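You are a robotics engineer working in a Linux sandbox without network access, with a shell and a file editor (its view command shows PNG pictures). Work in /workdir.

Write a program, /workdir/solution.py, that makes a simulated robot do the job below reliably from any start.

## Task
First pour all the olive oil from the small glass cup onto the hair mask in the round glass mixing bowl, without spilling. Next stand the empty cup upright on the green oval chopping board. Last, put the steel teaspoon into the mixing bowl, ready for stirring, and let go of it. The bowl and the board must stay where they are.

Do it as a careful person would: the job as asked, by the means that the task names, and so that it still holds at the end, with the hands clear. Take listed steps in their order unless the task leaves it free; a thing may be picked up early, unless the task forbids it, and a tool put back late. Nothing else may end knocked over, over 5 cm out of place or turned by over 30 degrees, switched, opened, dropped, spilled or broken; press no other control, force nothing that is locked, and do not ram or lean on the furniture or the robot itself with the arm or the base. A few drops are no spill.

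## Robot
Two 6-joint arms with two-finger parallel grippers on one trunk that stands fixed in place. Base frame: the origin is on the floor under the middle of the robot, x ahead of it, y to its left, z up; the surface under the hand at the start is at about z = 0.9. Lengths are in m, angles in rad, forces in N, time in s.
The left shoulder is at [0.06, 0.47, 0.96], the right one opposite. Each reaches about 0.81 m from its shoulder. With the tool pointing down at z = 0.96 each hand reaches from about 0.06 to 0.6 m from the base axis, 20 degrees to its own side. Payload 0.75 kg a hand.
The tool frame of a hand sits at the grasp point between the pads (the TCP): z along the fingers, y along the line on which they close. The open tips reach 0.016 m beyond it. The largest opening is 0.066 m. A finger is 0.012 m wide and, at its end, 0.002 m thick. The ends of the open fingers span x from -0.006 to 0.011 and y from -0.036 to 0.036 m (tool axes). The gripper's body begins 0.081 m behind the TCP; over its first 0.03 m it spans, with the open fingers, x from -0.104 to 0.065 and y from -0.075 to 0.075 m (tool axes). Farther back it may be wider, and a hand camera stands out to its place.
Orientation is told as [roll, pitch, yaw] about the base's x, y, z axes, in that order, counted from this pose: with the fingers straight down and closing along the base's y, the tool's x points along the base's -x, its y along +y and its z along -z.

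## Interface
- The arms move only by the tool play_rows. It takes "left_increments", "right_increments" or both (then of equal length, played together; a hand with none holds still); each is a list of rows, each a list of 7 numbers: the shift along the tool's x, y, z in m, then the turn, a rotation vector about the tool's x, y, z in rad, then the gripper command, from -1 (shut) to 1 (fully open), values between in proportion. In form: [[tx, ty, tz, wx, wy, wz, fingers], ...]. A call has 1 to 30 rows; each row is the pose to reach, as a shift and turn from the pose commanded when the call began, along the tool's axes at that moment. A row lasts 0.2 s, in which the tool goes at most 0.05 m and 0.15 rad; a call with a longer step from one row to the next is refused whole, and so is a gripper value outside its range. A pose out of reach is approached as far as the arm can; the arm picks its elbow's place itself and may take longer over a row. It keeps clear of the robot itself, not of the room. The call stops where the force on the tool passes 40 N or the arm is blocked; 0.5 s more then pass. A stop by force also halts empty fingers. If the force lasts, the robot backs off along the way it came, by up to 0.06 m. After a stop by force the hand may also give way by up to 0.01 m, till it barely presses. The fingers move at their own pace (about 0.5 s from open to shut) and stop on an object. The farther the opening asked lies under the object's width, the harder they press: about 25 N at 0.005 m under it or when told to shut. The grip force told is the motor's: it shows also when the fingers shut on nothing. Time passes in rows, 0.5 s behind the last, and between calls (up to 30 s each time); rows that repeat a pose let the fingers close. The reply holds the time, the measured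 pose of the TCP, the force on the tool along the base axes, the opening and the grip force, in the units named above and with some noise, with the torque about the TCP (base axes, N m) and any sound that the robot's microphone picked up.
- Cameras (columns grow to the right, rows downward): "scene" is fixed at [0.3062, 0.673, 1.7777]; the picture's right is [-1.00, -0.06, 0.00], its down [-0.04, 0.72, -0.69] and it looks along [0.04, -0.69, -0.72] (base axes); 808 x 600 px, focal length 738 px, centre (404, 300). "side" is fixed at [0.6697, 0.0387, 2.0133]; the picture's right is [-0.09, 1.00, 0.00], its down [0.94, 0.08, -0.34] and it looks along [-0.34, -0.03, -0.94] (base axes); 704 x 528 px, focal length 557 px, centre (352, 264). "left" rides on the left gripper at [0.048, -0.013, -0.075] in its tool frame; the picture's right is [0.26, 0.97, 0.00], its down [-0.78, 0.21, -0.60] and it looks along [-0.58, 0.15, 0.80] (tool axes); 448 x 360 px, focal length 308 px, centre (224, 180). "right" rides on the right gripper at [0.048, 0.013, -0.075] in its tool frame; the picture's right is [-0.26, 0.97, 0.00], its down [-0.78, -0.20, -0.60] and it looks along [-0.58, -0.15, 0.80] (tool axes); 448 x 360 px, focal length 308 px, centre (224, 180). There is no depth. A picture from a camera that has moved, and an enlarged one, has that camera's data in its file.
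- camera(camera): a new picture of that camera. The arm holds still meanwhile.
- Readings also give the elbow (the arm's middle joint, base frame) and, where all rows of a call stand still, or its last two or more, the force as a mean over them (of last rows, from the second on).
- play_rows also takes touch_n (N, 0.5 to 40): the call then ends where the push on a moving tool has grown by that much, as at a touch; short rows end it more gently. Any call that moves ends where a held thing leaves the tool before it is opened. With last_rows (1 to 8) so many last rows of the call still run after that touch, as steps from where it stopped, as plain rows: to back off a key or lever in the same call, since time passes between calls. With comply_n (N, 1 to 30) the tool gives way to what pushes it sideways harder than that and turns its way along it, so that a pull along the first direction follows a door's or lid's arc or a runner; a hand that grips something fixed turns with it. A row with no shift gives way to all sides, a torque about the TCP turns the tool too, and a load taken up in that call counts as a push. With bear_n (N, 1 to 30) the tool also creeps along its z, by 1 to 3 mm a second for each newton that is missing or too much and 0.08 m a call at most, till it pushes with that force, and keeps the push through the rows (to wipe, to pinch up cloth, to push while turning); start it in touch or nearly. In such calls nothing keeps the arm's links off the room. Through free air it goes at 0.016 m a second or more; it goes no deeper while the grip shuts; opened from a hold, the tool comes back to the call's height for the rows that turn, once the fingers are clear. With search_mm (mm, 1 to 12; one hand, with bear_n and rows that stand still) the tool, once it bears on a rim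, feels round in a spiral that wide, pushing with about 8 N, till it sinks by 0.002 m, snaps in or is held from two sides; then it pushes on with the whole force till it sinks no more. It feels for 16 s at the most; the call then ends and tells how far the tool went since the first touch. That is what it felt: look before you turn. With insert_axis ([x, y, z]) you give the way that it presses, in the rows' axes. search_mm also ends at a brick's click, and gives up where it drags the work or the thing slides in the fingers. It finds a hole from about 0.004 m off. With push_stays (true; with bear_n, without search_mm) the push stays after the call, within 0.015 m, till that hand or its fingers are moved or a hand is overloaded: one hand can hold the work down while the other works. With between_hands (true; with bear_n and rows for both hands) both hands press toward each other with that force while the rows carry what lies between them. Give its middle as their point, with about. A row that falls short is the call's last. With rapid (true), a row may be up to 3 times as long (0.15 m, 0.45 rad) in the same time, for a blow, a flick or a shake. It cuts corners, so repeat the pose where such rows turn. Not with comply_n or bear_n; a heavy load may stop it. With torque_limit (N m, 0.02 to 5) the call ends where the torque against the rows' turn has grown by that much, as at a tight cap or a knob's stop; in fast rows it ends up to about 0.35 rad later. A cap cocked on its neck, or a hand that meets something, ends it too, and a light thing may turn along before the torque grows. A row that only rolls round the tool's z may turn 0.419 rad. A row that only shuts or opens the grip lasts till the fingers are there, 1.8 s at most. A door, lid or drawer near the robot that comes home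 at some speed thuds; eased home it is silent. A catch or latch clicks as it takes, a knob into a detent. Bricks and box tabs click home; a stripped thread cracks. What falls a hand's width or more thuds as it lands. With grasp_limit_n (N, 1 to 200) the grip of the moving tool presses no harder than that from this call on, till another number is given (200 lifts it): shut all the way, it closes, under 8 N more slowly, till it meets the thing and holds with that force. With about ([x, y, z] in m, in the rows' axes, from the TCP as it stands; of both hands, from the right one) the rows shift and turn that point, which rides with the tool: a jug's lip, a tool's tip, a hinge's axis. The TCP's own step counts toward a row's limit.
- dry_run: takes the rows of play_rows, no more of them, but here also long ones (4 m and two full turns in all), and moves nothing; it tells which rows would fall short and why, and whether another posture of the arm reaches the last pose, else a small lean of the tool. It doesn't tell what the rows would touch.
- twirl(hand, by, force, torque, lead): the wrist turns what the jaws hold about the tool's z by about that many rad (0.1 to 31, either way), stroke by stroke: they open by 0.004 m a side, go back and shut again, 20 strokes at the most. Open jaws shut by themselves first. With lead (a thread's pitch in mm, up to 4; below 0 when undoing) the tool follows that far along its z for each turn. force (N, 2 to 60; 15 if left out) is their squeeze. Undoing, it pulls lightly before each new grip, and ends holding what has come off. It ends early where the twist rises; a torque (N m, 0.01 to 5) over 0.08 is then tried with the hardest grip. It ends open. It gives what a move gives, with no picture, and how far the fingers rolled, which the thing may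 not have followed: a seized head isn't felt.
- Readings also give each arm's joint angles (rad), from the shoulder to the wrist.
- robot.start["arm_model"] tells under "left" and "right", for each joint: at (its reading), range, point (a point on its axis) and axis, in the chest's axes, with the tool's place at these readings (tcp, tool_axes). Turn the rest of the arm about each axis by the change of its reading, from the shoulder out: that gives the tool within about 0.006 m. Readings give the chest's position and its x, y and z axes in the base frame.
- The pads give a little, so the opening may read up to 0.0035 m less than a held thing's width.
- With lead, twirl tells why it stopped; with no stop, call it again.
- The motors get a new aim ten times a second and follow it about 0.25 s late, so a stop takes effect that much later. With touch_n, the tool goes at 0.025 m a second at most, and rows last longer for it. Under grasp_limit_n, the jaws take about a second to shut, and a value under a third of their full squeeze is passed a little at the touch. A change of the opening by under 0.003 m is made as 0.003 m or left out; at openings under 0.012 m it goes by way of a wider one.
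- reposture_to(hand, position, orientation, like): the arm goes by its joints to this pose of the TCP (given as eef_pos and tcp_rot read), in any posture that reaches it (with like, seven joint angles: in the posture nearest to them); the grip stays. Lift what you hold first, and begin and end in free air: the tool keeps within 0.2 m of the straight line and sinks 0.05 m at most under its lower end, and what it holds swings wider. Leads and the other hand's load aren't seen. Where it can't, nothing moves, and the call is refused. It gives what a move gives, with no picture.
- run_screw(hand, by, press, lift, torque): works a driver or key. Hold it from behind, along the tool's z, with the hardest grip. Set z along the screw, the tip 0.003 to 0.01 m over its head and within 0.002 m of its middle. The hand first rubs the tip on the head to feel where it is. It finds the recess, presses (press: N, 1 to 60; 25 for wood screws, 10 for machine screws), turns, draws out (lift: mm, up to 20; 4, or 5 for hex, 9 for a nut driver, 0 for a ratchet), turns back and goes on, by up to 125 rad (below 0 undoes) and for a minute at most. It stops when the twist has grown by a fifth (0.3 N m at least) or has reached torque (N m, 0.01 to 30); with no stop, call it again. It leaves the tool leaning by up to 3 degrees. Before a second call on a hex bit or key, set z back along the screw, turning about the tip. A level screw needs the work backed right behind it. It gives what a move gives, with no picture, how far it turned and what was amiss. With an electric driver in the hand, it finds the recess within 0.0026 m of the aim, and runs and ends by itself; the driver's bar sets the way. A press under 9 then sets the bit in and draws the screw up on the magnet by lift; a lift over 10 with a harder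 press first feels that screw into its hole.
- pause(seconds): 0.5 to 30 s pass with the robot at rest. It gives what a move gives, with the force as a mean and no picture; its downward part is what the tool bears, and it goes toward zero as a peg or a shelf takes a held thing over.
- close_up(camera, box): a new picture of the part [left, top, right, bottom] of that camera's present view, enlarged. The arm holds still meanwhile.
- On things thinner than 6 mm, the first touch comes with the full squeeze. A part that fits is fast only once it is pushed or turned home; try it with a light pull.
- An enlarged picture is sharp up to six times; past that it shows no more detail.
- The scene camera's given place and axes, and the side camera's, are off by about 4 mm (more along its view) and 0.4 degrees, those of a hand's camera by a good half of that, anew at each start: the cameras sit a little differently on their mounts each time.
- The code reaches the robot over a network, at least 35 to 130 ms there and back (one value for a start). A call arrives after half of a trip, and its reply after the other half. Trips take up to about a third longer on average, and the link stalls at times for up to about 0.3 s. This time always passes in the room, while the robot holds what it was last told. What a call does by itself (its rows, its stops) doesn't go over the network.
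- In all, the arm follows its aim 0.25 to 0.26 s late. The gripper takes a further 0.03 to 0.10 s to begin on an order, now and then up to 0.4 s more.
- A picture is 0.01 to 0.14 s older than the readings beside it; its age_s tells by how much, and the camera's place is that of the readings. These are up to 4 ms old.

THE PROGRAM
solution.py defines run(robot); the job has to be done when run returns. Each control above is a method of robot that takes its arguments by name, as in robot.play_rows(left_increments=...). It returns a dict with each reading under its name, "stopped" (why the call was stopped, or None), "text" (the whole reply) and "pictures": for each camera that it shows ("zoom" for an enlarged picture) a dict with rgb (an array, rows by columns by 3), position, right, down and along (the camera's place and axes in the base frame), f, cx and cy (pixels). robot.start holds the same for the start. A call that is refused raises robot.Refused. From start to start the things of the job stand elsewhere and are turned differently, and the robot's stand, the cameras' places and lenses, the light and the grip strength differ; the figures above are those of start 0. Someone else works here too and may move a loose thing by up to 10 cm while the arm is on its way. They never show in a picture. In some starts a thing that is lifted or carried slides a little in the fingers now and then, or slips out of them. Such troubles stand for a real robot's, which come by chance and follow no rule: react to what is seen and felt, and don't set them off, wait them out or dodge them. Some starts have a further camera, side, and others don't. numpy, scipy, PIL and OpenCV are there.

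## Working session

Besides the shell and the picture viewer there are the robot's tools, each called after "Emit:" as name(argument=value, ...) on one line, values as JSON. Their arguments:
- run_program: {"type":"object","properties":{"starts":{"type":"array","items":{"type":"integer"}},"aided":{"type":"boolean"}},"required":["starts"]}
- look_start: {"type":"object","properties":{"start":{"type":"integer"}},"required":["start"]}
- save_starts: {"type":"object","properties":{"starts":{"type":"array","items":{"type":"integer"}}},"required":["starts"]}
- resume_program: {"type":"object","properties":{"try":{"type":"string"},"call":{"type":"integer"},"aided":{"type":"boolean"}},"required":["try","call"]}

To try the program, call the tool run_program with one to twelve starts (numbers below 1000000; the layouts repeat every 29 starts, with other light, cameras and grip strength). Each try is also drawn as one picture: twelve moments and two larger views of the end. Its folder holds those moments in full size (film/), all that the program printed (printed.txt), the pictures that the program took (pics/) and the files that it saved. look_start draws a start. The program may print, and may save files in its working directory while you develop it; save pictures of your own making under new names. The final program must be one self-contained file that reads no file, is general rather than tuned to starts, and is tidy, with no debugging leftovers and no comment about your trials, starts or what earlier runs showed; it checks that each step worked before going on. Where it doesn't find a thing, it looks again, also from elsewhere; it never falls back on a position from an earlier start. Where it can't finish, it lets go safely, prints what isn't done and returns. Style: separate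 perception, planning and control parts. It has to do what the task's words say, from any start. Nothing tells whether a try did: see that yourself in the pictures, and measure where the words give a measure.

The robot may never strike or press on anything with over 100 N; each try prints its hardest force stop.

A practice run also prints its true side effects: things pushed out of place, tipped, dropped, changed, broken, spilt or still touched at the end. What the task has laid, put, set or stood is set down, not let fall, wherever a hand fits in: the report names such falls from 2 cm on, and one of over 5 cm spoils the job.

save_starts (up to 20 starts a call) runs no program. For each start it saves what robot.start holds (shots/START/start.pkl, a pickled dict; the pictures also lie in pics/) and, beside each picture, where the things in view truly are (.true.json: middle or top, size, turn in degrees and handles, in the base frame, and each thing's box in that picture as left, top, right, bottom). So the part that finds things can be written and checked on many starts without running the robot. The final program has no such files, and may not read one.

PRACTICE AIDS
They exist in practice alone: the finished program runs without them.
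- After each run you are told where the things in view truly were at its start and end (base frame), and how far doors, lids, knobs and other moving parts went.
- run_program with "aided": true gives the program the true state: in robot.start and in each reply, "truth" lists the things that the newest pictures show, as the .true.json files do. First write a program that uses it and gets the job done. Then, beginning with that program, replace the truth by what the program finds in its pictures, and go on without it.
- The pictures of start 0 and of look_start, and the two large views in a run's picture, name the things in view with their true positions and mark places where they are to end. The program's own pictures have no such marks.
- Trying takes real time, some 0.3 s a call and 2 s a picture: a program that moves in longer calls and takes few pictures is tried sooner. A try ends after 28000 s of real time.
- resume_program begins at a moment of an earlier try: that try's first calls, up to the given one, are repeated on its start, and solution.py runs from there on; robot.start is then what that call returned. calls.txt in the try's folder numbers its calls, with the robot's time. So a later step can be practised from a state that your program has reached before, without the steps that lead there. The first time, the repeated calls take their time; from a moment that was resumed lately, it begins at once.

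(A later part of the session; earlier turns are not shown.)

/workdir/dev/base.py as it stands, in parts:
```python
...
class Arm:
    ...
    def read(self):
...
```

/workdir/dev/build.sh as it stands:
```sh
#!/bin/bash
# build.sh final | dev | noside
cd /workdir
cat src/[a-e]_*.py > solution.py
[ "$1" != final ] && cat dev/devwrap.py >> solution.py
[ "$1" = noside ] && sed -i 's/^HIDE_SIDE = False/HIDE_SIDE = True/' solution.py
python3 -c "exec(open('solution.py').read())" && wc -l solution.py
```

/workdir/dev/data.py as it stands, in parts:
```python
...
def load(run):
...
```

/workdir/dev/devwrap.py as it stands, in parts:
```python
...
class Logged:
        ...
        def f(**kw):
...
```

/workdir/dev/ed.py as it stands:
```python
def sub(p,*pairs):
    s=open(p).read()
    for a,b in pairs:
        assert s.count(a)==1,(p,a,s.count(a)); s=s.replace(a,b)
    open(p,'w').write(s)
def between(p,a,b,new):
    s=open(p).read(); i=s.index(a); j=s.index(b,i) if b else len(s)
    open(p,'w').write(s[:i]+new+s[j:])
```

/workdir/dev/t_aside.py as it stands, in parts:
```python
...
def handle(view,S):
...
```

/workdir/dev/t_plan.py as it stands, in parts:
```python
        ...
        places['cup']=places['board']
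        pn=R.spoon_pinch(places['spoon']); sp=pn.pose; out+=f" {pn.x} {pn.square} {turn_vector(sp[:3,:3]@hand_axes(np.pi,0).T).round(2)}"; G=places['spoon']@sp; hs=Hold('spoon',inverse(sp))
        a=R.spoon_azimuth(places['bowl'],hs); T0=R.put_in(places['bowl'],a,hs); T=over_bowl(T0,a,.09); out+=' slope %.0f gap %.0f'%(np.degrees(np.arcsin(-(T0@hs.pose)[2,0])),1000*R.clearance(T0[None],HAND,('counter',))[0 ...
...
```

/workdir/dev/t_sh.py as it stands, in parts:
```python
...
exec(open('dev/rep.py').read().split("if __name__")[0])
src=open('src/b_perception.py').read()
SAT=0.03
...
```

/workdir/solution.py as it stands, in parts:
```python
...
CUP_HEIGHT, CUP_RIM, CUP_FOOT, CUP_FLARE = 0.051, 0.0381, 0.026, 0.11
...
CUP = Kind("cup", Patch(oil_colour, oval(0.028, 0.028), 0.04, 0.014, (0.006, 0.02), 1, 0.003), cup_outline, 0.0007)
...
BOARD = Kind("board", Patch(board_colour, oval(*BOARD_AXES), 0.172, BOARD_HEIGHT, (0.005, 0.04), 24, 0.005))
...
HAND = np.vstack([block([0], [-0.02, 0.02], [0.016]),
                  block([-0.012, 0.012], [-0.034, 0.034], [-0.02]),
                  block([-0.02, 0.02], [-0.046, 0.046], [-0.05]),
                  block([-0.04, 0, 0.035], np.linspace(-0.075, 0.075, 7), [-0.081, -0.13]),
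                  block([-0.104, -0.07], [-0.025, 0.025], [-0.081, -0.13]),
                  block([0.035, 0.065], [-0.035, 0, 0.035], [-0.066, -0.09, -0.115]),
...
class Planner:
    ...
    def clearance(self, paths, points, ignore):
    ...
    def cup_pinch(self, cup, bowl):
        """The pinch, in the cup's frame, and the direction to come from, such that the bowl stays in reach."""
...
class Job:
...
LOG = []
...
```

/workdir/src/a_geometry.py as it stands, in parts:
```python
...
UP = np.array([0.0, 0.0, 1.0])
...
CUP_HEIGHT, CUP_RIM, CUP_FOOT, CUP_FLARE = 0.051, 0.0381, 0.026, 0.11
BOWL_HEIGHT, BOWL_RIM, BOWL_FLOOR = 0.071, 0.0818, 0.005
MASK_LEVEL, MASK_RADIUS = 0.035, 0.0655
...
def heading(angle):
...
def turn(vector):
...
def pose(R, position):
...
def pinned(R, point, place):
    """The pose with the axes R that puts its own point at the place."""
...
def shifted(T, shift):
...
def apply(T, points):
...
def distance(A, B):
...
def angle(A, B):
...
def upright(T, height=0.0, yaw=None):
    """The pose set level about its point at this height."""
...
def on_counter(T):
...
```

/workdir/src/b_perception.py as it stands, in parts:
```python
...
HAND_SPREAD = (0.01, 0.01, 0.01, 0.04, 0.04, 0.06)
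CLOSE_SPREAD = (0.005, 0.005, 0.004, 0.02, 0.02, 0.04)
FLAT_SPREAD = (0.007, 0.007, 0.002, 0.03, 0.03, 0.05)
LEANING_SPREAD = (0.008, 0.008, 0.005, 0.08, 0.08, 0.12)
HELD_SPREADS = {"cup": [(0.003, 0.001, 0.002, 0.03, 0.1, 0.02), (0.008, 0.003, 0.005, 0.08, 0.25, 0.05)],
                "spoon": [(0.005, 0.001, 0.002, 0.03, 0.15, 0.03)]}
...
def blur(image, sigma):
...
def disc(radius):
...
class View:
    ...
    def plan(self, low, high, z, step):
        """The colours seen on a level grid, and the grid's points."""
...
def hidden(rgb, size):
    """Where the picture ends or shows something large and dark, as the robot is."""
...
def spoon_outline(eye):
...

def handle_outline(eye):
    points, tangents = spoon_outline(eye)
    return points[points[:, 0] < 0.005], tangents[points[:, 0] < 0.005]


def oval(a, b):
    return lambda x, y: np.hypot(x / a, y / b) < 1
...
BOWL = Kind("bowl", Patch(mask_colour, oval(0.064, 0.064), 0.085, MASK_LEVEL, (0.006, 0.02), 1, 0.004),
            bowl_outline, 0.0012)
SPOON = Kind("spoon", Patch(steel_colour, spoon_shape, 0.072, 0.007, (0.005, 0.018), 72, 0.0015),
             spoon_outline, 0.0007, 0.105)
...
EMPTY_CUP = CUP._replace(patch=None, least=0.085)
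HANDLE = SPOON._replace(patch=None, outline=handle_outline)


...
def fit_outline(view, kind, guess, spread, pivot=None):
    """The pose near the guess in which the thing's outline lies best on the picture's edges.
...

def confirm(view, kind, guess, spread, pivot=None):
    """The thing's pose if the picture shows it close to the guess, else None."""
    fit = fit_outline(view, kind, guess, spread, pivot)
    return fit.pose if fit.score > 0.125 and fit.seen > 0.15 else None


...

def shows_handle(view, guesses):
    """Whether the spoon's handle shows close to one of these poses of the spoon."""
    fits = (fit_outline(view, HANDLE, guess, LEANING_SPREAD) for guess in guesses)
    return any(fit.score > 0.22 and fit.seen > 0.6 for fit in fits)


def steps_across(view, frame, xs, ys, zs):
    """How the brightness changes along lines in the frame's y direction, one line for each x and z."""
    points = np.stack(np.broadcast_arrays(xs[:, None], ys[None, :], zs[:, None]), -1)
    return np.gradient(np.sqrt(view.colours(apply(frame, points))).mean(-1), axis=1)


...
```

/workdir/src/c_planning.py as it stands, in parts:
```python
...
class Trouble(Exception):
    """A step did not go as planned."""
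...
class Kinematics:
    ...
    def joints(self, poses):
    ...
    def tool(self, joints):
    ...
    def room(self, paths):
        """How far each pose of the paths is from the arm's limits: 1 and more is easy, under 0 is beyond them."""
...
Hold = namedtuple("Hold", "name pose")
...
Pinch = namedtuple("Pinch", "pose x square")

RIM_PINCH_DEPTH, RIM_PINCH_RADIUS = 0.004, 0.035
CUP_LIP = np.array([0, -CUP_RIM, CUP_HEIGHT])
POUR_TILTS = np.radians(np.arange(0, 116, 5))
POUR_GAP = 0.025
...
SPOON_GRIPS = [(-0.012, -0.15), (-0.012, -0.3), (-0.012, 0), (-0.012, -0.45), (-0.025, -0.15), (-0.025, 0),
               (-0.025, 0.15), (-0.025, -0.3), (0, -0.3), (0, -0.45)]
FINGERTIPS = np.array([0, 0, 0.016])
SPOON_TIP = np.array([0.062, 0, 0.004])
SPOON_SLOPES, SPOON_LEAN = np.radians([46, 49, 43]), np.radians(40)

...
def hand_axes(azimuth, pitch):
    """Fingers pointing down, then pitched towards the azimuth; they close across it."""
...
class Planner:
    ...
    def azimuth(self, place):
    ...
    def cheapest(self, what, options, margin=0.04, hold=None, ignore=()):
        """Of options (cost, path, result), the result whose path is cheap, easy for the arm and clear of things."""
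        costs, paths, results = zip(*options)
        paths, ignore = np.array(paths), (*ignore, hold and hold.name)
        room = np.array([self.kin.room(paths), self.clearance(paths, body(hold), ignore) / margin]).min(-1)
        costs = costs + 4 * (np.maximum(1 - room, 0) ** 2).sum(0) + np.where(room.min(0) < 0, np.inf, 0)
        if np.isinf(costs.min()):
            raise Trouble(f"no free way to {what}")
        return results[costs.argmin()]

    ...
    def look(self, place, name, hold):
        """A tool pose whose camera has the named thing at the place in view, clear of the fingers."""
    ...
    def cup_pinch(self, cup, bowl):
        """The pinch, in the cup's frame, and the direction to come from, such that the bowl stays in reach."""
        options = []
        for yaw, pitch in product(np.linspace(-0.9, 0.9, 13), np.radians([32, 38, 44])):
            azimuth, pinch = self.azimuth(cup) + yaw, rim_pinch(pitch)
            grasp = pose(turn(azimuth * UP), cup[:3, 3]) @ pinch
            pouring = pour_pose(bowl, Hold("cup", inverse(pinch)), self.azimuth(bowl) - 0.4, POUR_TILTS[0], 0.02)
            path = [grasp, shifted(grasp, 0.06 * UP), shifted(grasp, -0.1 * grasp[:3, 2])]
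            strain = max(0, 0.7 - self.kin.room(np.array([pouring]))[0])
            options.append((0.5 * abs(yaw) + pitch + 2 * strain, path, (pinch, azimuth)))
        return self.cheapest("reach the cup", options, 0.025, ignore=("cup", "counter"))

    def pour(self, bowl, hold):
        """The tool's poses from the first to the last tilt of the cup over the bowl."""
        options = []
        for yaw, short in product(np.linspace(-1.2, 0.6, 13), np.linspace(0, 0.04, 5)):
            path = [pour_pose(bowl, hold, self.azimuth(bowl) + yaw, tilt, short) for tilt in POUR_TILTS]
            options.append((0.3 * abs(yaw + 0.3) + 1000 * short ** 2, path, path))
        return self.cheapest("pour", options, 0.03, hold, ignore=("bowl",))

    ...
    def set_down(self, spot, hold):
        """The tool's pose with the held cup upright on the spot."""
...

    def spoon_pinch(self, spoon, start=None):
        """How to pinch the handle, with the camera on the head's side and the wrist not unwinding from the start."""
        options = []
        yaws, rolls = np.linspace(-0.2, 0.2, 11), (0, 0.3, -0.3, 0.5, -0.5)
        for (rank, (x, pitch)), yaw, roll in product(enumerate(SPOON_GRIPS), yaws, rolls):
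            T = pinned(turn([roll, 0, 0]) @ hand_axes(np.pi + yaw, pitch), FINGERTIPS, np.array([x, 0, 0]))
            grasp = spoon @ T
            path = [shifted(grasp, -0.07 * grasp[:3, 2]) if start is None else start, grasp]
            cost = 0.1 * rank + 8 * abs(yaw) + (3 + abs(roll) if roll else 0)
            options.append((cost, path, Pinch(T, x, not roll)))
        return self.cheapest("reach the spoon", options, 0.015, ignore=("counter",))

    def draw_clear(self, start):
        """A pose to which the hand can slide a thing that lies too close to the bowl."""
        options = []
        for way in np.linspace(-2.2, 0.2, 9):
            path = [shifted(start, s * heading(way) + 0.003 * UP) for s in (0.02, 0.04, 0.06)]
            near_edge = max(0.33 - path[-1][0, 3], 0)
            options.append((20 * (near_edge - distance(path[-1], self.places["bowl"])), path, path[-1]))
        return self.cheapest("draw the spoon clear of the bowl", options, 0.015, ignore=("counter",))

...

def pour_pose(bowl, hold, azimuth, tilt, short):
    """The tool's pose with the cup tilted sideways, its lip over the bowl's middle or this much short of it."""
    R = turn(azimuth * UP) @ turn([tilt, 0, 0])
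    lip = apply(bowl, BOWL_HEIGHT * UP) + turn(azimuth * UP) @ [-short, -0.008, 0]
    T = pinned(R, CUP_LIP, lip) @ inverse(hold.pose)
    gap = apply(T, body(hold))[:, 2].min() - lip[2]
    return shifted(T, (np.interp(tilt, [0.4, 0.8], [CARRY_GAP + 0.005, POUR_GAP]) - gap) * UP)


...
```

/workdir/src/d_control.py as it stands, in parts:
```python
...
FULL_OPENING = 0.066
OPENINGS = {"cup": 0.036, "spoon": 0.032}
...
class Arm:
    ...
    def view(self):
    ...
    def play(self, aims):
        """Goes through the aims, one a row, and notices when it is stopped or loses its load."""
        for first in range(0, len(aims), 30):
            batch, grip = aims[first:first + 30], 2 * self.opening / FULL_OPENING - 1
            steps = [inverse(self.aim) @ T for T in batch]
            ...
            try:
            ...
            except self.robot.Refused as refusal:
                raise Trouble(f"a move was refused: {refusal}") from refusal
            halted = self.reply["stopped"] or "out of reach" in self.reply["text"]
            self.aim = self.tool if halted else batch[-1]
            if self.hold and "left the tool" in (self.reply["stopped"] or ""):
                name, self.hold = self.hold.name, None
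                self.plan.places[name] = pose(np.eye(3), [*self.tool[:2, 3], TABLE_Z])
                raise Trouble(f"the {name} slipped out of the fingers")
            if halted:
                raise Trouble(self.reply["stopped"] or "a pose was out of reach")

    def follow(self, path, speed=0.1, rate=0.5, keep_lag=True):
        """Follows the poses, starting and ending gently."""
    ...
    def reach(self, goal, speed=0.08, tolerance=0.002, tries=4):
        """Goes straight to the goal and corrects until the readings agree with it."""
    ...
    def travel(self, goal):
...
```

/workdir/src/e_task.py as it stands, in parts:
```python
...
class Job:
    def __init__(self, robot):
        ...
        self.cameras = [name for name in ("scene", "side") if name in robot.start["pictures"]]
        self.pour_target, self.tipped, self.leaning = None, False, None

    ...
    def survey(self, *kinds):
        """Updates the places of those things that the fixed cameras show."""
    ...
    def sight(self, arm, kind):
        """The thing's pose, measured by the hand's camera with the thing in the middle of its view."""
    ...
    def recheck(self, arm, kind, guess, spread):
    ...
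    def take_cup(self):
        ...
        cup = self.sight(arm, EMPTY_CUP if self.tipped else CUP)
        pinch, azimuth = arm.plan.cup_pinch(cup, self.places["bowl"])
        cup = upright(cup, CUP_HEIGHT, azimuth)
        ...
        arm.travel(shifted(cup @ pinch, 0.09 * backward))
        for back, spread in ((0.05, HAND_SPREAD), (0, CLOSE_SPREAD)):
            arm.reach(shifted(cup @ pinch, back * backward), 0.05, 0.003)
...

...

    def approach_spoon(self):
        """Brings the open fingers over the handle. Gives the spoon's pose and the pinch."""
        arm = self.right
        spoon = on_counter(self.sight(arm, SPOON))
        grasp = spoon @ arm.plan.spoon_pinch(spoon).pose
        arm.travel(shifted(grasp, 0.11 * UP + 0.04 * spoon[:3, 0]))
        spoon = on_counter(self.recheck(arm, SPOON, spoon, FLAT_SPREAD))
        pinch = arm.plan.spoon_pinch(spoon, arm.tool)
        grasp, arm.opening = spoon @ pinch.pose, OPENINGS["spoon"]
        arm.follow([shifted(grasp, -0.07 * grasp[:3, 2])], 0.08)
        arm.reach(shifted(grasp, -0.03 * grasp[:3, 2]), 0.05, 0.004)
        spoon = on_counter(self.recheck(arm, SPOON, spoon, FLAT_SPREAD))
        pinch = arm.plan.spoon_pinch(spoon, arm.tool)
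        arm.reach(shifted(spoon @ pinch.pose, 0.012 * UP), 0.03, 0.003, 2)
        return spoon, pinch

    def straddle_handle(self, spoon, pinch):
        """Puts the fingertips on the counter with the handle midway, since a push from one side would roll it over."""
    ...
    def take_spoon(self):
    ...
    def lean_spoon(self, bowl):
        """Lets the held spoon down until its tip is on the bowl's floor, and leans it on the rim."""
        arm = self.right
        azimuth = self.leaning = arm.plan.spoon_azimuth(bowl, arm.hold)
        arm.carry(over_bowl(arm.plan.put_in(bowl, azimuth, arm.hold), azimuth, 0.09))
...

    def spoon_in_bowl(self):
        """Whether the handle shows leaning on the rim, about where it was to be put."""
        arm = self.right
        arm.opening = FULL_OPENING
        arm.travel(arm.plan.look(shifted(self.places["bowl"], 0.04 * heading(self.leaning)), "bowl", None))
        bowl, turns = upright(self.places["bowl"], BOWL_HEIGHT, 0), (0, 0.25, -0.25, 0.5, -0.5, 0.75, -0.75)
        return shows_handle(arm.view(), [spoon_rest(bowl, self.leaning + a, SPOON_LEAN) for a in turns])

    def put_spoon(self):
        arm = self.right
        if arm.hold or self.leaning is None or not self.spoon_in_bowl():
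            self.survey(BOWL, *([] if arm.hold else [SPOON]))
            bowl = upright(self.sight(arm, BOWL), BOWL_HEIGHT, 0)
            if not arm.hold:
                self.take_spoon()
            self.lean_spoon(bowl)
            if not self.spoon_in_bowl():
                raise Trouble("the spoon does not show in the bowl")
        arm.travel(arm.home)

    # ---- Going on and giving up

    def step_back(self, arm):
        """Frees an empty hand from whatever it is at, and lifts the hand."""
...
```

View /workdir/dev/t.png

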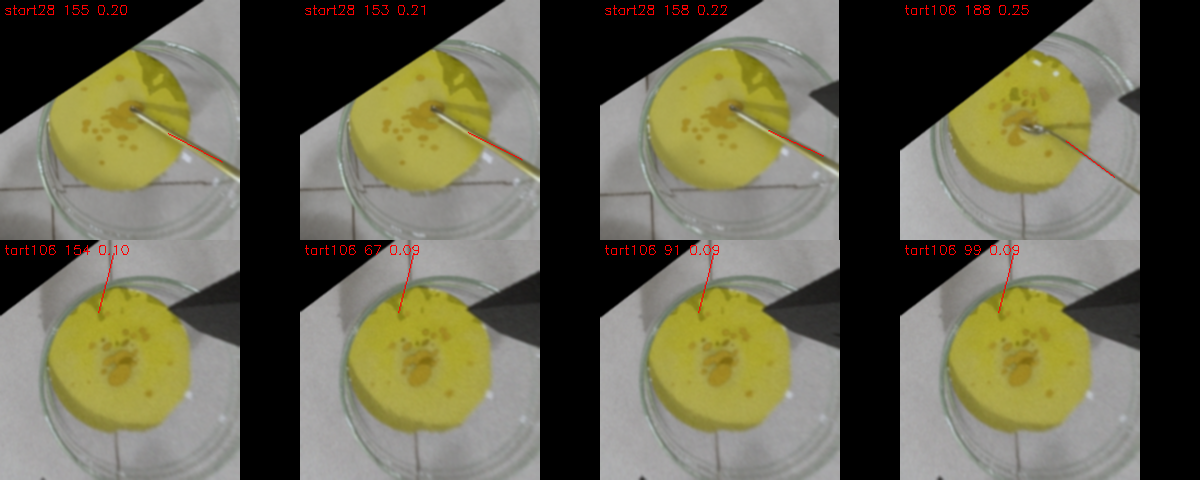

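```bash
cd /workdir; python3 - <<'E'
exec(open('dev/ed.py').read())
sub('src/b_perception.py',
("FLAT_SPREAD = (0.007, 0.007, 0.002, 0.03, 0.03, 0.05)\nLEANING_SPREAD = (0.008, 0.008, 0.005, 0.08, 0.08, 0.12)\n",
 "FLAT_SPREADS = [(0.012, 0.012, 0.002, 0.03, 0.03, 0.06), (0.007, 0.007, 0.002, 0.03, 0.03, 0.05)]\n"),
('''def handle_outline(eye):
    points, tangents = spoon_outline(eye)
    return points[points[:, 0] < 0.005], tangents[points[:, 0] < 0.005]


''',''),
("HANDLE = SPOON._replace(patch=None, outline=handle_outline)\n",""),
('''def confirm(view, kind, guess, spread, pivot=None):
    """The thing's pose if the picture shows it close to the guess, else None."""
    fit = fit_outline(view, kind, guess, spread, pivot)
    return fit.pose if fit.score > 0.125 and fit.seen > 0.15 else None
''','''# What a close look has to give: the least score, and the least share of the outline in view.
PROOFS = {"cup": (0.125, 0.35), "spoon": (0.09, 0.47), "held": (0.125, 0.15)}


def confirm(view, kind, guess, spread, tool=None):
    """The thing's pose if the picture shows it close to the guess, else None. For a held thing, give the tool."""
    fit = fit_outline(view, kind, guess, spread, tool)
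    score, seen = PROOFS[kind.name if tool is None else "held"]
    return fit.pose if fit.score > score and fit.seen > seen else None
'''))
between('src/b_perception.py','def shows_handle(','def steps_across(','''def shows_handle(view, bowl):
    """Whether an unbroken thin line runs from the mask out over its edge, as the handle of a spoon in it does."""
    half, step = 0.11, 0.001
    middle = apply(fit_outline(view, BOWL, bowl, HAND_SPREAD).pose, MASK_LEVEL * UP)
    rgb = view.plan(middle - half, middle + half, middle[2], step)[0]
    image = np.clip(blur(rgb, 0.7) * 160, 0, 255).astype(np.uint8)
    thin = cv2.dilate(cv2.absdiff(image, cv2.medianBlur(image, 21)).max(-1), disc(1)) / 160 * ~hidden(rgb, 8)
    at, slant, s = np.meshgrid(np.radians(range(360)), np.radians(range(-30, 31, 3)), np.linspace(-0.02, 0.035, 45))
    x, y = (np.round((half + MASK_RADIUS * f(at) + s * f(at + slant)) / step).astype(int) for f in (np.cos, np.sin))
    return np.percentile(thin[x, y], 8, axis=-1).max() > 0.15


''')
sub('src/c_planning.py',
("SPOON_SLOPES, SPOON_LEAN = np.radians([46, 49, 43]), np.radians(40)","SPOON_SLOPES = np.radians([46, 49, 43])"),
("""        for yaw, short in product(np.linspace(-1.2, 0.6, 13), np.linspace(0, 0.04, 5)):
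            path = [pour_pose(bowl, hold, self.azimuth(bowl) + yaw, tilt, short) for tilt in POUR_TILTS]
            options.append((0.3 * abs(yaw + 0.3) + 1000 * short ** 2, path, path))
""","""        for yaw, short, lean in product(np.linspace(-0.9, 0.45, 10), np.linspace(0, 0.03, 4), (0, 0.1, 0.2, 0.3)):
            path = [pour_pose(bowl, hold, self.azimuth(bowl) + yaw, tilt, short, lean) for tilt in POUR_TILTS]
            options.append((0.3 * abs(yaw + 0.3) + 1000 * (short + CUP_RIM * lean) ** 2 + 3 * lean, path, path))
"""),
("POUR_TILTS[0], 0.02)","0, 0.02, 0)"),
('''def pour_pose(bowl, hold, azimuth, tilt, short):
    """The tool's pose with the cup tilted sideways, its lip over the bowl's middle or this much short of it."""
    R = turn(azimuth * UP) @ turn([tilt, 0, 0])
''','''def pour_pose(bowl, hold, azimuth, tilt, short, lean):
    """The tool's pose with the cup tilted sideways and its lip over the bowl's middle.

    For a far bowl, the lip may stay short of the middle and the cup may lean back."""
    R = turn(azimuth * UP) @ turn([0, -lean, 0]) @ turn([tilt, 0, 0])
'''))
between('src/c_planning.py','    def spoon_pinch(','    def draw_clear(','''    def spoon_pinch(self, spoon, height, start=None):
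        """How to pinch the handle from this height, with the camera on the head's side.

        From a given start, the wrist is not to unwind."""
        options = []
        yaws, rolls = np.linspace(-0.2, 0.2, 11), (0, 0.3, -0.3, 0.5, -0.5)
        for (rank, (x, pitch)), yaw, roll in product(enumerate(SPOON_GRIPS), yaws, rolls):
            T = pinned(turn([roll, 0, 0]) @ hand_axes(np.pi + yaw, pitch), FINGERTIPS, np.array([x, 0, 0]))
            cost = 0.1 * rank + 8 * abs(yaw) + (3 + abs(roll) if roll else 0)
            if start is None or np.ptp(self.kin.joints(np.array([start, spoon @ T]))[:, 5]) < 2:
                options.append((cost, [shifted(spoon @ T, height * UP), spoon @ T], Pinch(T, x, not roll)))
        return self.cheapest("reach the spoon", options, 0.015, ignore=("counter",))

''')
sub('src/c_planning.py',
('''        costs, paths, results = zip(*options)
''','''        if not options:
            raise Trouble(f"no way to {what}")
        costs, paths, results = zip(*options)
'''))
sub('src/d_control.py',
('''            halted = self.reply["stopped"] or "out of reach" in self.reply["text"]
            self.aim = self.tool if halted else batch[-1]
            if self.hold and "left the tool" in (self.reply["stopped"] or ""):
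''','''            stopped, short = self.reply["stopped"] or "", "out of reach" in self.reply["text"]
            self.aim = self.tool if stopped or short else batch[-1]
            if self.hold and "left the tool" in stopped:
'''),
('''            if halted:
                raise Trouble(self.reply["stopped"] or "a pose was out of reach")
''','''            if stopped or distance(self.aim, batch[-1]) > 0.02 or angle(self.aim, batch[-1]) > 0.1:
                raise Trouble(stopped or "a pose was out of reach")
'''))
sub('src/e_task.py',
("self.pour_target, self.tipped, self.leaning = None, False, None","self.pour_target, self.tipped = None, False"),
("((0.05, HAND_SPREAD), (0, CLOSE_SPREAD))","((0.055, HAND_SPREAD), (RIM_CLEARANCE, CLOSE_SPREAD), (0, CLOSE_SPREAD))"),
("azimuth = self.leaning = arm.plan","azimuth = arm.plan"))
sub('src/c_planning.py',("RIM_PINCH_DEPTH, RIM_PINCH_RADIUS = 0.004, 0.035\n","RIM_PINCH_DEPTH, RIM_PINCH_RADIUS = 0.004, 0.035\nRIM_CLEARANCE = 0.028  # this far back from the pinch, the fingertips are still just over the rim\n"))
between('src/e_task.py','    def approach_spoon(','    def straddle_handle(','''    def approach_spoon(self):
        """Brings the open fingers over the handle. Gives the spoon's pose and the pinch."""
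        arm = self.right
        spoon = on_counter(self.sight(arm, SPOON))
        grasp = spoon @ arm.plan.spoon_pinch(spoon, 0.07).pose
        arm.travel(shifted(grasp, 0.11 * UP + 0.04 * spoon[:3, 0]))
        spoon = on_counter(self.recheck(arm, SPOON, spoon, FLAT_SPREADS[0]))
        grasp, arm.opening = spoon @ arm.plan.spoon_pinch(spoon, 0.07, arm.tool).pose, OPENINGS["spoon"]
        arm.follow([shifted(grasp, 0.07 * UP)], 0.08)
        arm.reach(shifted(grasp, 0.03 * UP), 0.05, 0.004)
        spoon = on_counter(self.recheck(arm, SPOON, spoon, FLAT_SPREADS[1]))
        pinch = arm.plan.spoon_pinch(spoon, 0.012, arm.tool)
        arm.reach(shifted(spoon @ pinch.pose, 0.012 * UP), 0.03, 0.003, 2)
        return spoon, pinch

''')
between('src/e_task.py','    def spoon_in_bowl(','    # ---- Going on','''    def spoon_in_bowl(self):
        """Whether the handle shows rising from the mask, in a look at the bowl's far side or at its near side."""
        arm, bowl = self.right, self.places["bowl"]
        arm.opening = FULL_OPENING
        for beyond in (0.04, -0.02):
            arm.travel(arm.plan.look(shifted(bowl, beyond * heading(arm.plan.azimuth(bowl))), "bowl", None))
            if shows_handle(arm.view(), bowl):
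                return True
        return False

    def put_spoon(self):
        arm = self.right
        if arm.hold or arm.pickup is None or not self.spoon_in_bowl():
            self.survey(BOWL, *([] if arm.hold else [SPOON]))
            bowl = upright(self.sight(arm, BOWL), BOWL_HEIGHT, 0)
            if not arm.hold:
                self.take_spoon()
            self.lean_spoon(bowl)
            if not self.spoon_in_bowl():
                raise Trouble("the spoon does not show in the bowl")
        arm.travel(arm.home)

''')
sub('dev/t_plan.py',("R.spoon_pinch(places['spoon'])","R.spoon_pinch(places['spoon'],.07)"),
("""lip {np.linalg.norm((apply(C,CUP_LIP)-places['bowl'][:3,3])[:2])*1000:.0f}\"""","""lip {np.linalg.norm((apply(C,CUP_LIP)-places['bowl'][:3,3])[:2])*1000:.0f} lean {np.degrees(np.arccos(min(1,C[2,2]))):.0f}"
        for dp in (-.2,.2):
            h2=Hold('cup',pose(turn([0,dp,0]),[0,0,0])@hold.pose); p2=L.pour(places['bowl'],h2); C2=p2[0]@h2.pose
            out+=f" [{L.kin.room(np.array(p2)).min():.1f} {np.linalg.norm((apply(C2,CUP_LIP)-places['bowl'][:3,3])[:2])*1000:.0f} {np.degrees(np.arccos(min(1,C2[2,2]))):.0f} sd{L.kin.room(L.set_down(places['board'],h2)[None])[0]:.1f}]\""""))
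E
dev/build.sh dev; python3 dev/t_plan.py | sed -E 's/\| room[^|]*\| room.* dq [0-9.]* (-?0[0-9.]* [TF])/\1/; s/\| room ([-0-9.]*) .* ([0-9.]*s)$/\1 \2/' | cut -c1-170
```

```text
1199 solution.py
0 pour 0.8@3 lip 13 lean 0 [0.8 13 17 sd2.0] [1.1 8 0 sd1.5] -0.012 True [-0.   -0.15  0.  ] slope 49 gap 16 1.8 1.5s
1 pour 0.8@3 lip 13 lean 0 [0.8 13 17 sd1.9] [1.1 8 0 sd1.6] -0.012 True [-0.   -0.15  0.  ] slope 49 gap 16 1.5 1.5s
2 pour 1.1@0 lip 8 lean 0 [0.9 8 6 sd2.1] [1.0 8 0 sd1.5] -0.012 True [-0.   -0.15  0.  ] slope 49 gap 16 1.8 1.4s
3 pour 0.8@3 lip 13 lean 0 [0.8 13 17 sd1.9] [1.1 8 0 sd1.6] -0.012 True [0. 0. 0.] slope 43 gap 12 1.6 1.4s
4 pour 1.2@0 lip 8 lean 0 [1.0 8 6 sd1.9] [0.9 8 0 sd1.6] -0.012 True [-0.   -0.15  0.  ] slope 49 gap 16 0.9 1.5s
5 pour 0.8@0 lip 13 lean 6 [0.5 22 17 sd1.9] [1.1 8 0 sd1.6] -0.012 True [0. 0. 0.] slope 43 gap 12 1.6 1.5s
6 pour 1.2@0 lip 8 lean 0 [1.0 8 6 sd1.9] [0.9 8 0 sd1.6] -0.012 True [0. 0. 0.] slope 43 gap 12 1.1 1.5s
7 pour 1.2@0 lip 8 lean 0 [1.0 8 6 sd1.9] [0.9 8 0 sd1.6] -0.012 True [-0.   -0.15  0.  ] slope 49 gap 16 0.9 1.4s
8 pour 0.8@0 lip 22 lean 6 [0.5 31 17 sd2.1] [1.0 13 0 sd1.5] -0.012 True [-0.   -0.15  0.  ] slope 49 gap 16 0.9 1.4s
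9 pour 1.0@3 lip 13 lean 0 [0.7 22 6 sd2.1] [1.1 8 0 sd1.5] -0.012 True [0. 0. 0.] slope 43 gap 12 1.8 1.4s
10 pour 0.9@0 lip 31 lean 6 [0.3 31 17 sd2.0] [0.8 13 0 sd1.5] -0.012 True [0. 0. 0.] slope 43 gap 12 1.6 1.4s
11 pour 1.1@0 lip 8 lean 0 [0.9 8 6 sd2.2] [1.0 8 0 sd1.5] -0.012 True [-0.   -0.15  0.  ] slope 49 gap 16 1.5 1.5s
12 pour 1.0@11 lip 8 lean 0 [0.9 8 0 sd2.1] [1.0 8 0 sd1.5] -0.012 True [-0.   -0.15  0.  ] slope 49 gap 16 0.9 1.4s
13 pour 1.1@0 lip 8 lean 0 [0.9 8 6 sd2.2] [1.0 8 0 sd1.5] -0.012 True [-0.   -0.15  0.  ] slope 49 gap 16 0.8 1.4s
14 pour 1.1@0 lip 8 lean 0 [1.0 8 6 sd2.0] [0.9 8 0 sd1.5] -0.012 True [-0.  -0.3  0. ] slope 49 gap 17 0.9 1.4s
15 pour 0.8@0 lip 31 lean 6 [0.3 31 17 sd2.0] [0.8 13 0 sd1.5] -0.012 True [-0.   -0.15  0.  ] slope 49 gap 16 1.9 1.5s
16 pour 1.2@0 lip 8 lean 0 [1.0 8 6 sd1.9] [0.9 8 0 sd1.6] -0.012 True [0. 0. 0.] slope 43 gap 12 1.1 1.5s
17 pour 1.0@0 lip 8 lean 0 [1.0 13 0 sd2.1] [0.9 8 0 sd1.5] -0.012 True [-0.   -0.15  0.  ] slope 49 gap 16 1.7 1.6s
18 pour 0.8@3 lip 13 lean 0 [0.8 13 17 sd2.0] [1.1 8 0 sd1.5] -0.012 True [-0.   -0.15  0.  ] slope 49 gap 16 1.7 1.5s
19 pour 1.3@0 lip 8 lean 0 [0.8 13 0 sd1.9] [0.9 8 0 sd1.6] -0.012 True [-0.   -0.15  0.  ] slope 49 gap 16 1.7 1.4s
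20 pour 1.2@0 lip 8 lean 0 [1.0 8 6 sd1.9] [0.9 8 0 sd1.6] -0.012 True [-0.   -0.15  0.  ] slope 49 gap 16 0.9 1.4s
21 pour 1.3@0 lip 8 lean 0 [0.8 13 0 sd2.4] [1.0 8 0 sd1.6] -0.012 True [-0.   -0.15  0.  ] slope 49 gap 16 0.9 1.4s
22 pour 1.3@0 lip 8 lean 0 [0.9 13 0 sd1.9] [0.9 8 0 sd1.6] -0.012 True [-0.   -0.15  0.  ] slope 49 gap 16 1.3 1.4s
23 pour 1.6@0 lip 8 lean 0 [0.9 8 0 sd2.5] [1.3 8 0 sd1.6] -0.012 True [-0.   -0.15  0.  ] slope 49 gap 16 1.9 1.4s
24 pour 1.1@0 lip 8 lean 0 [0.9 8 6 sd2.1] [1.0 8 0 sd1.6] -0.012 True [-0.   -0.15  0.  ] slope 49 gap 16 1.4 1.5s
25 pour 0.8@3 lip 13 lean 0 [0.8 13 17 sd2.1] [1.2 8 0 sd1.5] -0.025 True [0.   0.15 0.  ] slope 46 gap 6 1.5 1.5s
26 pour 0.8@3 lip 13 lean 0 [0.8 13 17 sd1.9] [1.1 8 0 sd1.6] -0.012 True [-0.   -0.15  0.  ] slope 49 gap 16 1.4 1.5s
27 pour 1.0@0 lip 13 lean 6 [0.7 22 17 sd1.9] [1.2 8 0 sd1.6] -0.012 True [-0.   -0.15  0.  ] slope 49 gap 16 1.7 1.4s
28 pour 1.2@0 lip 8 lean 0 [1.0 8 6 sd1.9] [0.9 8 0 sd1.6] -0.012 True [0. 0. 0.] slope 43 gap 12 0.8 1.4s
```

```bash
cd /workdir; cat > dev/x_cupneg.py <<'E'

def _run(robot):
    job = Job(robot); arm = job.left
    job.survey(BOWL, BOARD, CUP)
    cup = job.sight(arm, CUP)
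    pinch, azimuth = arm.plan.cup_pinch(cup, job.places["bowl"])
    cup = upright(cup, CUP_HEIGHT, azimuth)
    backward = 0.2 * UP - (cup @ pinch)[:3, 2]
    arm.opening = OPENINGS["cup"]
    arm.travel(shifted(cup @ pinch, 0.09 * backward))
    S = lambda s: (*s[:3], 0.02, 0.02, 0.001)
    arm.reach(shifted(cup @ pinch, 0.055 * backward), 0.05, 0.003)
    cup = job.recheck(arm, CUP, cup, S(HAND_SPREAD))
    rnd = np.random.default_rng(int(cup[0, 3] * 1e5)); out = []
    for k in range(10):
        off = np.zeros(3) if k == 0 else rnd.uniform(0.025, 0.09) * heading(azimuth + rnd.uniform(0.6, 2 * np.pi - 0.6))
        fake = shifted(cup, off)
        if arm.plan.clearance((fake @ pinch)[None], HAND, ("cup", "counter"))[0] < 0.0: continue
        try:
            arm.reach(shifted(fake @ pinch, 0.055 * backward), 0.08, 0.01, 1)
            arm.reach(shifted(fake @ pinch, RIM_CLEARANCE * backward), 0.05, 0.003, 2)
            f = fit_outline(arm.view(), CUP, fake, S(CLOSE_SPREAD)); LOG[-1]["notes"].append("off %.0f" % (1000 * np.linalg.norm(off)))
            out.append("%.0f:%.2f/%.2f" % (1000 * np.linalg.norm(off), f.score, f.seen))
            arm.reach(shifted(fake @ pinch, 0.055 * backward), 0.08, 0.01, 1)
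        except Trouble: pass
    print(*out)
E
dev/build.sh dev && cat dev/x_cupneg.py >> solution.py
```

```text
1199 solution.py
```

Emit:
run_program(starts=[104,106,107,108], aided=true)

```text
start 104: the program ran to its end; ended at 76 s after 57 calls; force stops 0; side effects: none; picture: runs/023_start104/film.png
truly, at the start (base frame, m): small glass cup middle [0.498, 0.165, 0.925], turned -93.0 degrees; glass mixing bowl middle [0.399, -0.012, 0.936], turned -121.0 degrees; green chopping board top [0.485, 0.34, 0.905], turned 0.0 degrees; teaspoon middle [0.348, -0.223, 0.907], turned -169.0 degrees; oval chopping board middle [0.47, 0.338, 0.902], turned 0.0 degrees; probe thermometer middle [0.525, -0.54, 0.907], turned -90.0 degrees; piece of avocado middle [0.571, 0.616, 0.917], turned -150.0 degrees; outer ring knob middle [0.591, -0.642, 0.958], turned to 0.0 degrees (shut 0.0, open 150.0); inner ring knob middle [0.621, -0.344, 0.958], turned to 0.0 degrees (shut 0.0, open 150.0); piece of avocado middle [0.565, 0.663, 0.915], turned -70.0 degrees; piece of avocado middle [0.622, 0.605, 0.917], turned 60.0 degrees; side plate middle [0.6, 0.64, 0.91], turned -90.0 degrees; piece of avocado middle [0.605, 0.645, 0.917], turned -15.0 degrees; piece of avocado middle [0.614, 0.683, 0.919], turned 140.0 degrees
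truly, at the end (base frame, m): small glass cup middle [0.498, 0.165, 0.925], turned -93.0 degrees; glass mixing bowl middle [0.399, -0.012, 0.936], turned -121.0 degrees; green chopping board top [0.485, 0.34, 0.905], turned 0.0 degrees; teaspoon middle [0.348, -0.223, 0.907], turned -169.0 degrees; oval chopping board middle [0.47, 0.338, 0.902], turned 0.0 degrees; blender lid middle [0.825, 0.163, 0.922], turned -90.0 degrees; probe thermometer middle [0.525, -0.54, 0.907], turned -90.0 degrees; blender speed dial middle [0.857, 0.282, 0.985], turned to 0.0 degrees (shut 0.0, open 100.0); blender jug middle [0.661, -0.117, 1.011], turned -15.0 degrees; piece of avocado middle [0.622, 0.605, 0.917], turned 60.0 degrees; outer ring knob middle [0.591, -0.642, 0.958], turned to 0.0 degrees (shut 0.0, open 150.0); piece of avocado middle [0.571, 0.616, 0.917], turned -150.0 degrees; blender base middle [0.888, 0.358, 0.979], turned -20.0 degrees; blender drive coupling middle [0.886, 0.359, 1.034], turned to -0.0 degrees (shut 0.0, open 360.0); inner ring knob middle [0.621, -0.344, 0.958], turned to 0.0 degrees (shut 0.0, open 150.0); side plate middle [0.6, 0.64, 0.91], turned -90.0 degrees
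truly, parts that move: outer ring knob turns from 0 (shut) to 150 (open) degrees: 0 at the start, 0 to 0 on the way, 0 at the end; inner ring knob turns from 0 (shut) to 150 (open) degrees: 0 at the start, 0 to 0 on the way, 0 at the end; blender speed dial turns from 0 (shut) to 100 (open) degrees: 0 at the start, 0 to 0 on the way, 0 at the end; blender drive coupling turns from 0 (shut) to 360 (open) degrees: -0 at the start, -0 to -0 on the way, -0 at the end
0:0.24/0.64 58:0.09/0.67 27:0.28/0.80 81:0.12/0.56 69:0.16/0.47 88:0.10/0.44 85:0.13/0.49 29:0.05/0.46 46:0.06/0.53 26:0.08/0.51

start 106: the program ran to its end; ended at 68 s after 57 calls; force stops 0; side effects: none; picture: runs/023_start106/film.png
truly, at the start (base frame, m): small glass cup middle [0.39, 0.144, 0.925], turned -144.0 degrees; glass mixing bowl middle [0.37, -0.067, 0.936], turned 127.0 degrees; green chopping board top [0.485, 0.34, 0.905], turned 0.0 degrees; teaspoon middle [0.409, -0.296, 0.907], turned -74.0 degrees; oval chopping board middle [0.47, 0.338, 0.902], turned 0.0 degrees; probe thermometer middle [0.525, -0.54, 0.907], turned -90.0 degrees; outer ring knob middle [0.591, -0.642, 0.958], turned to 0.0 degrees (shut 0.0, open 150.0); piece of avocado middle [0.571, 0.616, 0.917], turned -150.0 degrees; inner ring knob middle [0.621, -0.344, 0.958], turned to 0.0 degrees (shut 0.0, open 150.0); piece of avocado middle [0.565, 0.663, 0.915], turned -70.0 degrees; piece of avocado middle [0.622, 0.605, 0.917], turned 60.0 degrees; side plate middle [0.6, 0.64, 0.91], turned -90.0 degrees; piece of avocado middle [0.605, 0.645, 0.917], turned -15.0 degrees
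truly, at the end (base frame, m): small glass cup middle [0.39, 0.144, 0.925], turned -144.0 degrees; glass mixing bowl middle [0.37, -0.067, 0.936], turned 127.0 degrees; green chopping board top [0.485, 0.34, 0.905], turned 0.0 degrees; teaspoon middle [0.409, -0.296, 0.907], turned -74.0 degrees; oval chopping board middle [0.47, 0.338, 0.902], turned 0.0 degrees; probe thermometer middle [0.525, -0.54, 0.907], turned -90.0 degrees; outer ring knob middle [0.591, -0.642, 0.958], turned to 0.0 degrees (shut 0.0, open 150.0); piece of avocado middle [0.571, 0.616, 0.917], turned -150.0 degrees; inner ring knob middle [0.621, -0.344, 0.958], turned to 0.0 degrees (shut 0.0, open 150.0); piece of avocado middle [0.622, 0.605, 0.917], turned 60.0 degrees; side plate middle [0.6, 0.64, 0.91], turned -90.0 degrees; piece of avocado middle [0.646, 0.635, 0.917], turned -80.0 degrees
truly, parts that move: outer ring knob turns from 0 (shut) to 150 (open) degrees: 0 at the start, 0 to 0 on the way, 0 at the end; inner ring knob turns from 0 (shut) to 150 (open) degrees: 0 at the start, 0 to 0 on the way, 0 at the end; blender speed dial turns from 0 (shut) to 100 (open) degrees: 0 at the start, 0 to 0 on the way, 0 at the end
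0:0.23/0.69 32:0.21/0.75 28:0.07/0.57 88:0.13/0.62 38:0.10/0.76 44:0.27/0.48 60:0.19/0.44 52:0.19/0.57 60:0.13/0.55 73:0.09/0.56

start 107: the program ran to its end; ended at 71 s after 54 calls; force stops 0; side effects: none; picture: runs/023_start107/film.png
truly, at the start (base frame, m): small glass cup middle [0.384, 0.153, 0.925], turned -31.0 degrees; glass mixing bowl middle [0.47, 0.0, 0.936], turned -90.0 degrees; green chopping board top [0.485, 0.34, 0.905], turned 0.0 degrees; teaspoon middle [0.393, -0.259, 0.907], turned -31.0 degrees; oval chopping board middle [0.47, 0.338, 0.902], turned 0.0 degrees; probe thermometer middle [0.525, -0.54, 0.907], turned -90.0 degrees; piece of avocado middle [0.571, 0.616, 0.917], turned -150.0 degrees; outer ring knob middle [0.591, -0.642, 0.958], turned to 0.0 degrees (shut 0.0, open 150.0); inner ring knob middle [0.621, -0.344, 0.958], turned to 0.0 degrees (shut 0.0, open 150.0); piece of avocado middle [0.565, 0.663, 0.915], turned -70.0 degrees; piece of avocado middle [0.622, 0.605, 0.917], turned 60.0 degrees; side plate middle [0.6, 0.64, 0.91], turned -90.0 degrees; piece of avocado middle [0.605, 0.645, 0.917], turned -15.0 degrees
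truly, at the end (base frame, m): small glass cup middle [0.384, 0.155, 0.925], turned -30.0 degrees; glass mixing bowl middle [0.47, 0.0, 0.936], turned -90.0 degrees; green chopping board top [0.485, 0.34, 0.905], turned 0.0 degrees; teaspoon middle [0.393, -0.259, 0.907], turned -31.0 degrees; oval chopping board middle [0.47, 0.338, 0.902], turned 0.0 degrees; probe thermometer middle [0.525, -0.54, 0.907], turned -90.0 degrees; outer ring knob middle [0.591, -0.642, 0.958], turned to 0.0 degrees (shut 0.0, open 150.0); inner ring knob middle [0.621, -0.344, 0.958], turned to 0.0 degrees (shut 0.0, open 150.0); piece of avocado middle [0.571, 0.616, 0.917], turned -150.0 degrees
truly, parts that move: outer ring knob turns from 0 (shut) to 150 (open) degrees: 0 at the start, 0 to 0 on the way, 0 at the end; inner ring knob turns from 0 (shut) to 150 (open) degrees: 0 at the start, 0 to 0 on the way, 0 at the end; blender speed dial turns from 0 (shut) to 100 (open) degrees: 0 at the start, 0 to 0 on the way, 0 at the end
0:0.22/0.69 42:0.08/0.64 27:0.09/0.85 54:0.11/0.71 26:0.14/0.77 61:0.11/0.60 76:0.09/0.85 49:0.16/0.47 47:0.11/0.58 85:0.11/0.56

start 108: the program ran to its end; ended at 68 s after 54 calls; force stops 0; side effects: none; picture: runs/023_start108/film.png
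truly, at the start (base frame, m): small glass cup middle [0.424, 0.165, 0.925], turned 100.0 degrees; glass mixing bowl middle [0.399, 0.01, 0.936], turned -173.0 degrees; green chopping board top [0.485, 0.34, 0.905], turned 0.0 degrees; teaspoon middle [0.36, -0.163, 0.907], turned 142.0 degrees; oval chopping board middle [0.47, 0.338, 0.902], turned 0.0 degrees; probe thermometer middle [0.525, -0.54, 0.907], turned -90.0 degrees; piece of avocado middle [0.571, 0.616, 0.917], turned -150.0 degrees; outer ring knob middle [0.591, -0.642, 0.958], turned to 0.0 degrees (shut 0.0, open 150.0); inner ring knob middle [0.621, -0.344, 0.958], turned to 0.0 degrees (shut 0.0, open 150.0); piece of avocado middle [0.565, 0.663, 0.915], turned -70.0 degrees; piece of avocado middle [0.622, 0.605, 0.917], turned 60.0 degrees; side plate middle [0.6, 0.64, 0.91], turned -90.0 degrees; piece of avocado middle [0.605, 0.645, 0.917], turned -15.0 degrees
truly, at the end (base frame, m): small glass cup middle [0.424, 0.165, 0.925], turned 100.0 degrees; glass mixing bowl middle [0.399, 0.01, 0.936], turned -173.0 degrees; green chopping board top [0.485, 0.34, 0.905], turned 0.0 degrees; teaspoon middle [0.36, -0.163, 0.907], turned 142.0 degrees; oval chopping board middle [0.47, 0.338, 0.902], turned 0.0 degrees; probe thermometer middle [0.525, -0.54, 0.907], turned -90.0 degrees; outer ring knob middle [0.591, -0.642, 0.958], turned to 0.0 degrees (shut 0.0, open 150.0); inner ring knob middle [0.621, -0.344, 0.958], turned to 0.0 degrees (shut 0.0, open 150.0); blender jug middle [0.661, -0.117, 1.011], turned -15.0 degrees; blender lid middle [0.825, 0.163, 0.922], turned -90.0 degrees
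truly, parts that move: outer ring knob turns from 0 (shut) to 150 (open) degrees: 0 at the start, 0 to 0 on the way, 0 at the end; inner ring knob turns from 0 (shut) to 150 (open) degrees: 0 at the start, 0 to 0 on the way, 0 at the end; blender speed dial turns from 0 (shut) to 100 (open) degrees: 0 at the start, 0 to 0 on the way, 0 at the end
0:0.26/0.55 32:0.11/0.67 89:0.10/0.64 44:0.22/0.26 59:0.10/0.60 72:0.14/0.65 59:0.12/0.75 53:0.11/0.36 80:0.07/0.62 35:0.09/0.46
```

```bash
cd /workdir; python3 - <<'E'
exec(open('dev/rep.py').read().split("if __name__")[0])
import glob
sel=[]
for d in sorted(glob.glob('runs/023_*')):
    L=pickle.load(open(d+'/log.pkl','rb')); o=[]
    for i,e in enumerate(L):
        if e['notes'] and e['notes'][-1].startswith('off'):
            f=e['fits'][0]; dd=np.linalg.norm(apply(f['pose'],CUP_HEIGHT*UP)-apply(f['guess'],CUP_HEIGHT*UP))*1000
            if f['score']>.125: o.append('%d %s %.2f/%.2f d%.0f'%(i,e['notes'][-1],f['score'],f['seen'],dd))
    print(d,o)
E
```

```text
runs/023_start104 ['13 off 0 0.24/0.64 d2', '22 off 27 0.28/0.80 d28', '31 off 69 0.16/0.47 d9', '41 off 85 0.13/0.49 d12']
runs/023_start106 ['12 off 0 0.23/0.69 d4', '17 off 32 0.21/0.75 d28', '26 off 88 0.13/0.62 d8', '36 off 44 0.27/0.48 d21', '41 off 60 0.19/0.44 d18', '46 off 52 0.19/0.57 d19', '51 off 60 0.13/0.55 d9']
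runs/023_start107 ['11 off 0 0.22/0.69 d1', '29 off 26 0.14/0.77 d5', '43 off 49 0.16/0.47 d11']
runs/023_start108 ['10 off 0 0.26/0.55 d2', '25 off 44 0.22/0.26 d19', '34 off 72 0.14/0.65 d13']
```

```bash
cd /workdir; python3 dev/show.py 4 336 023_start104:13,31,41 023_start106:12,26,41,46,51 023_start107:11,29,43 023_start108:34
```

```text
(no output)
```

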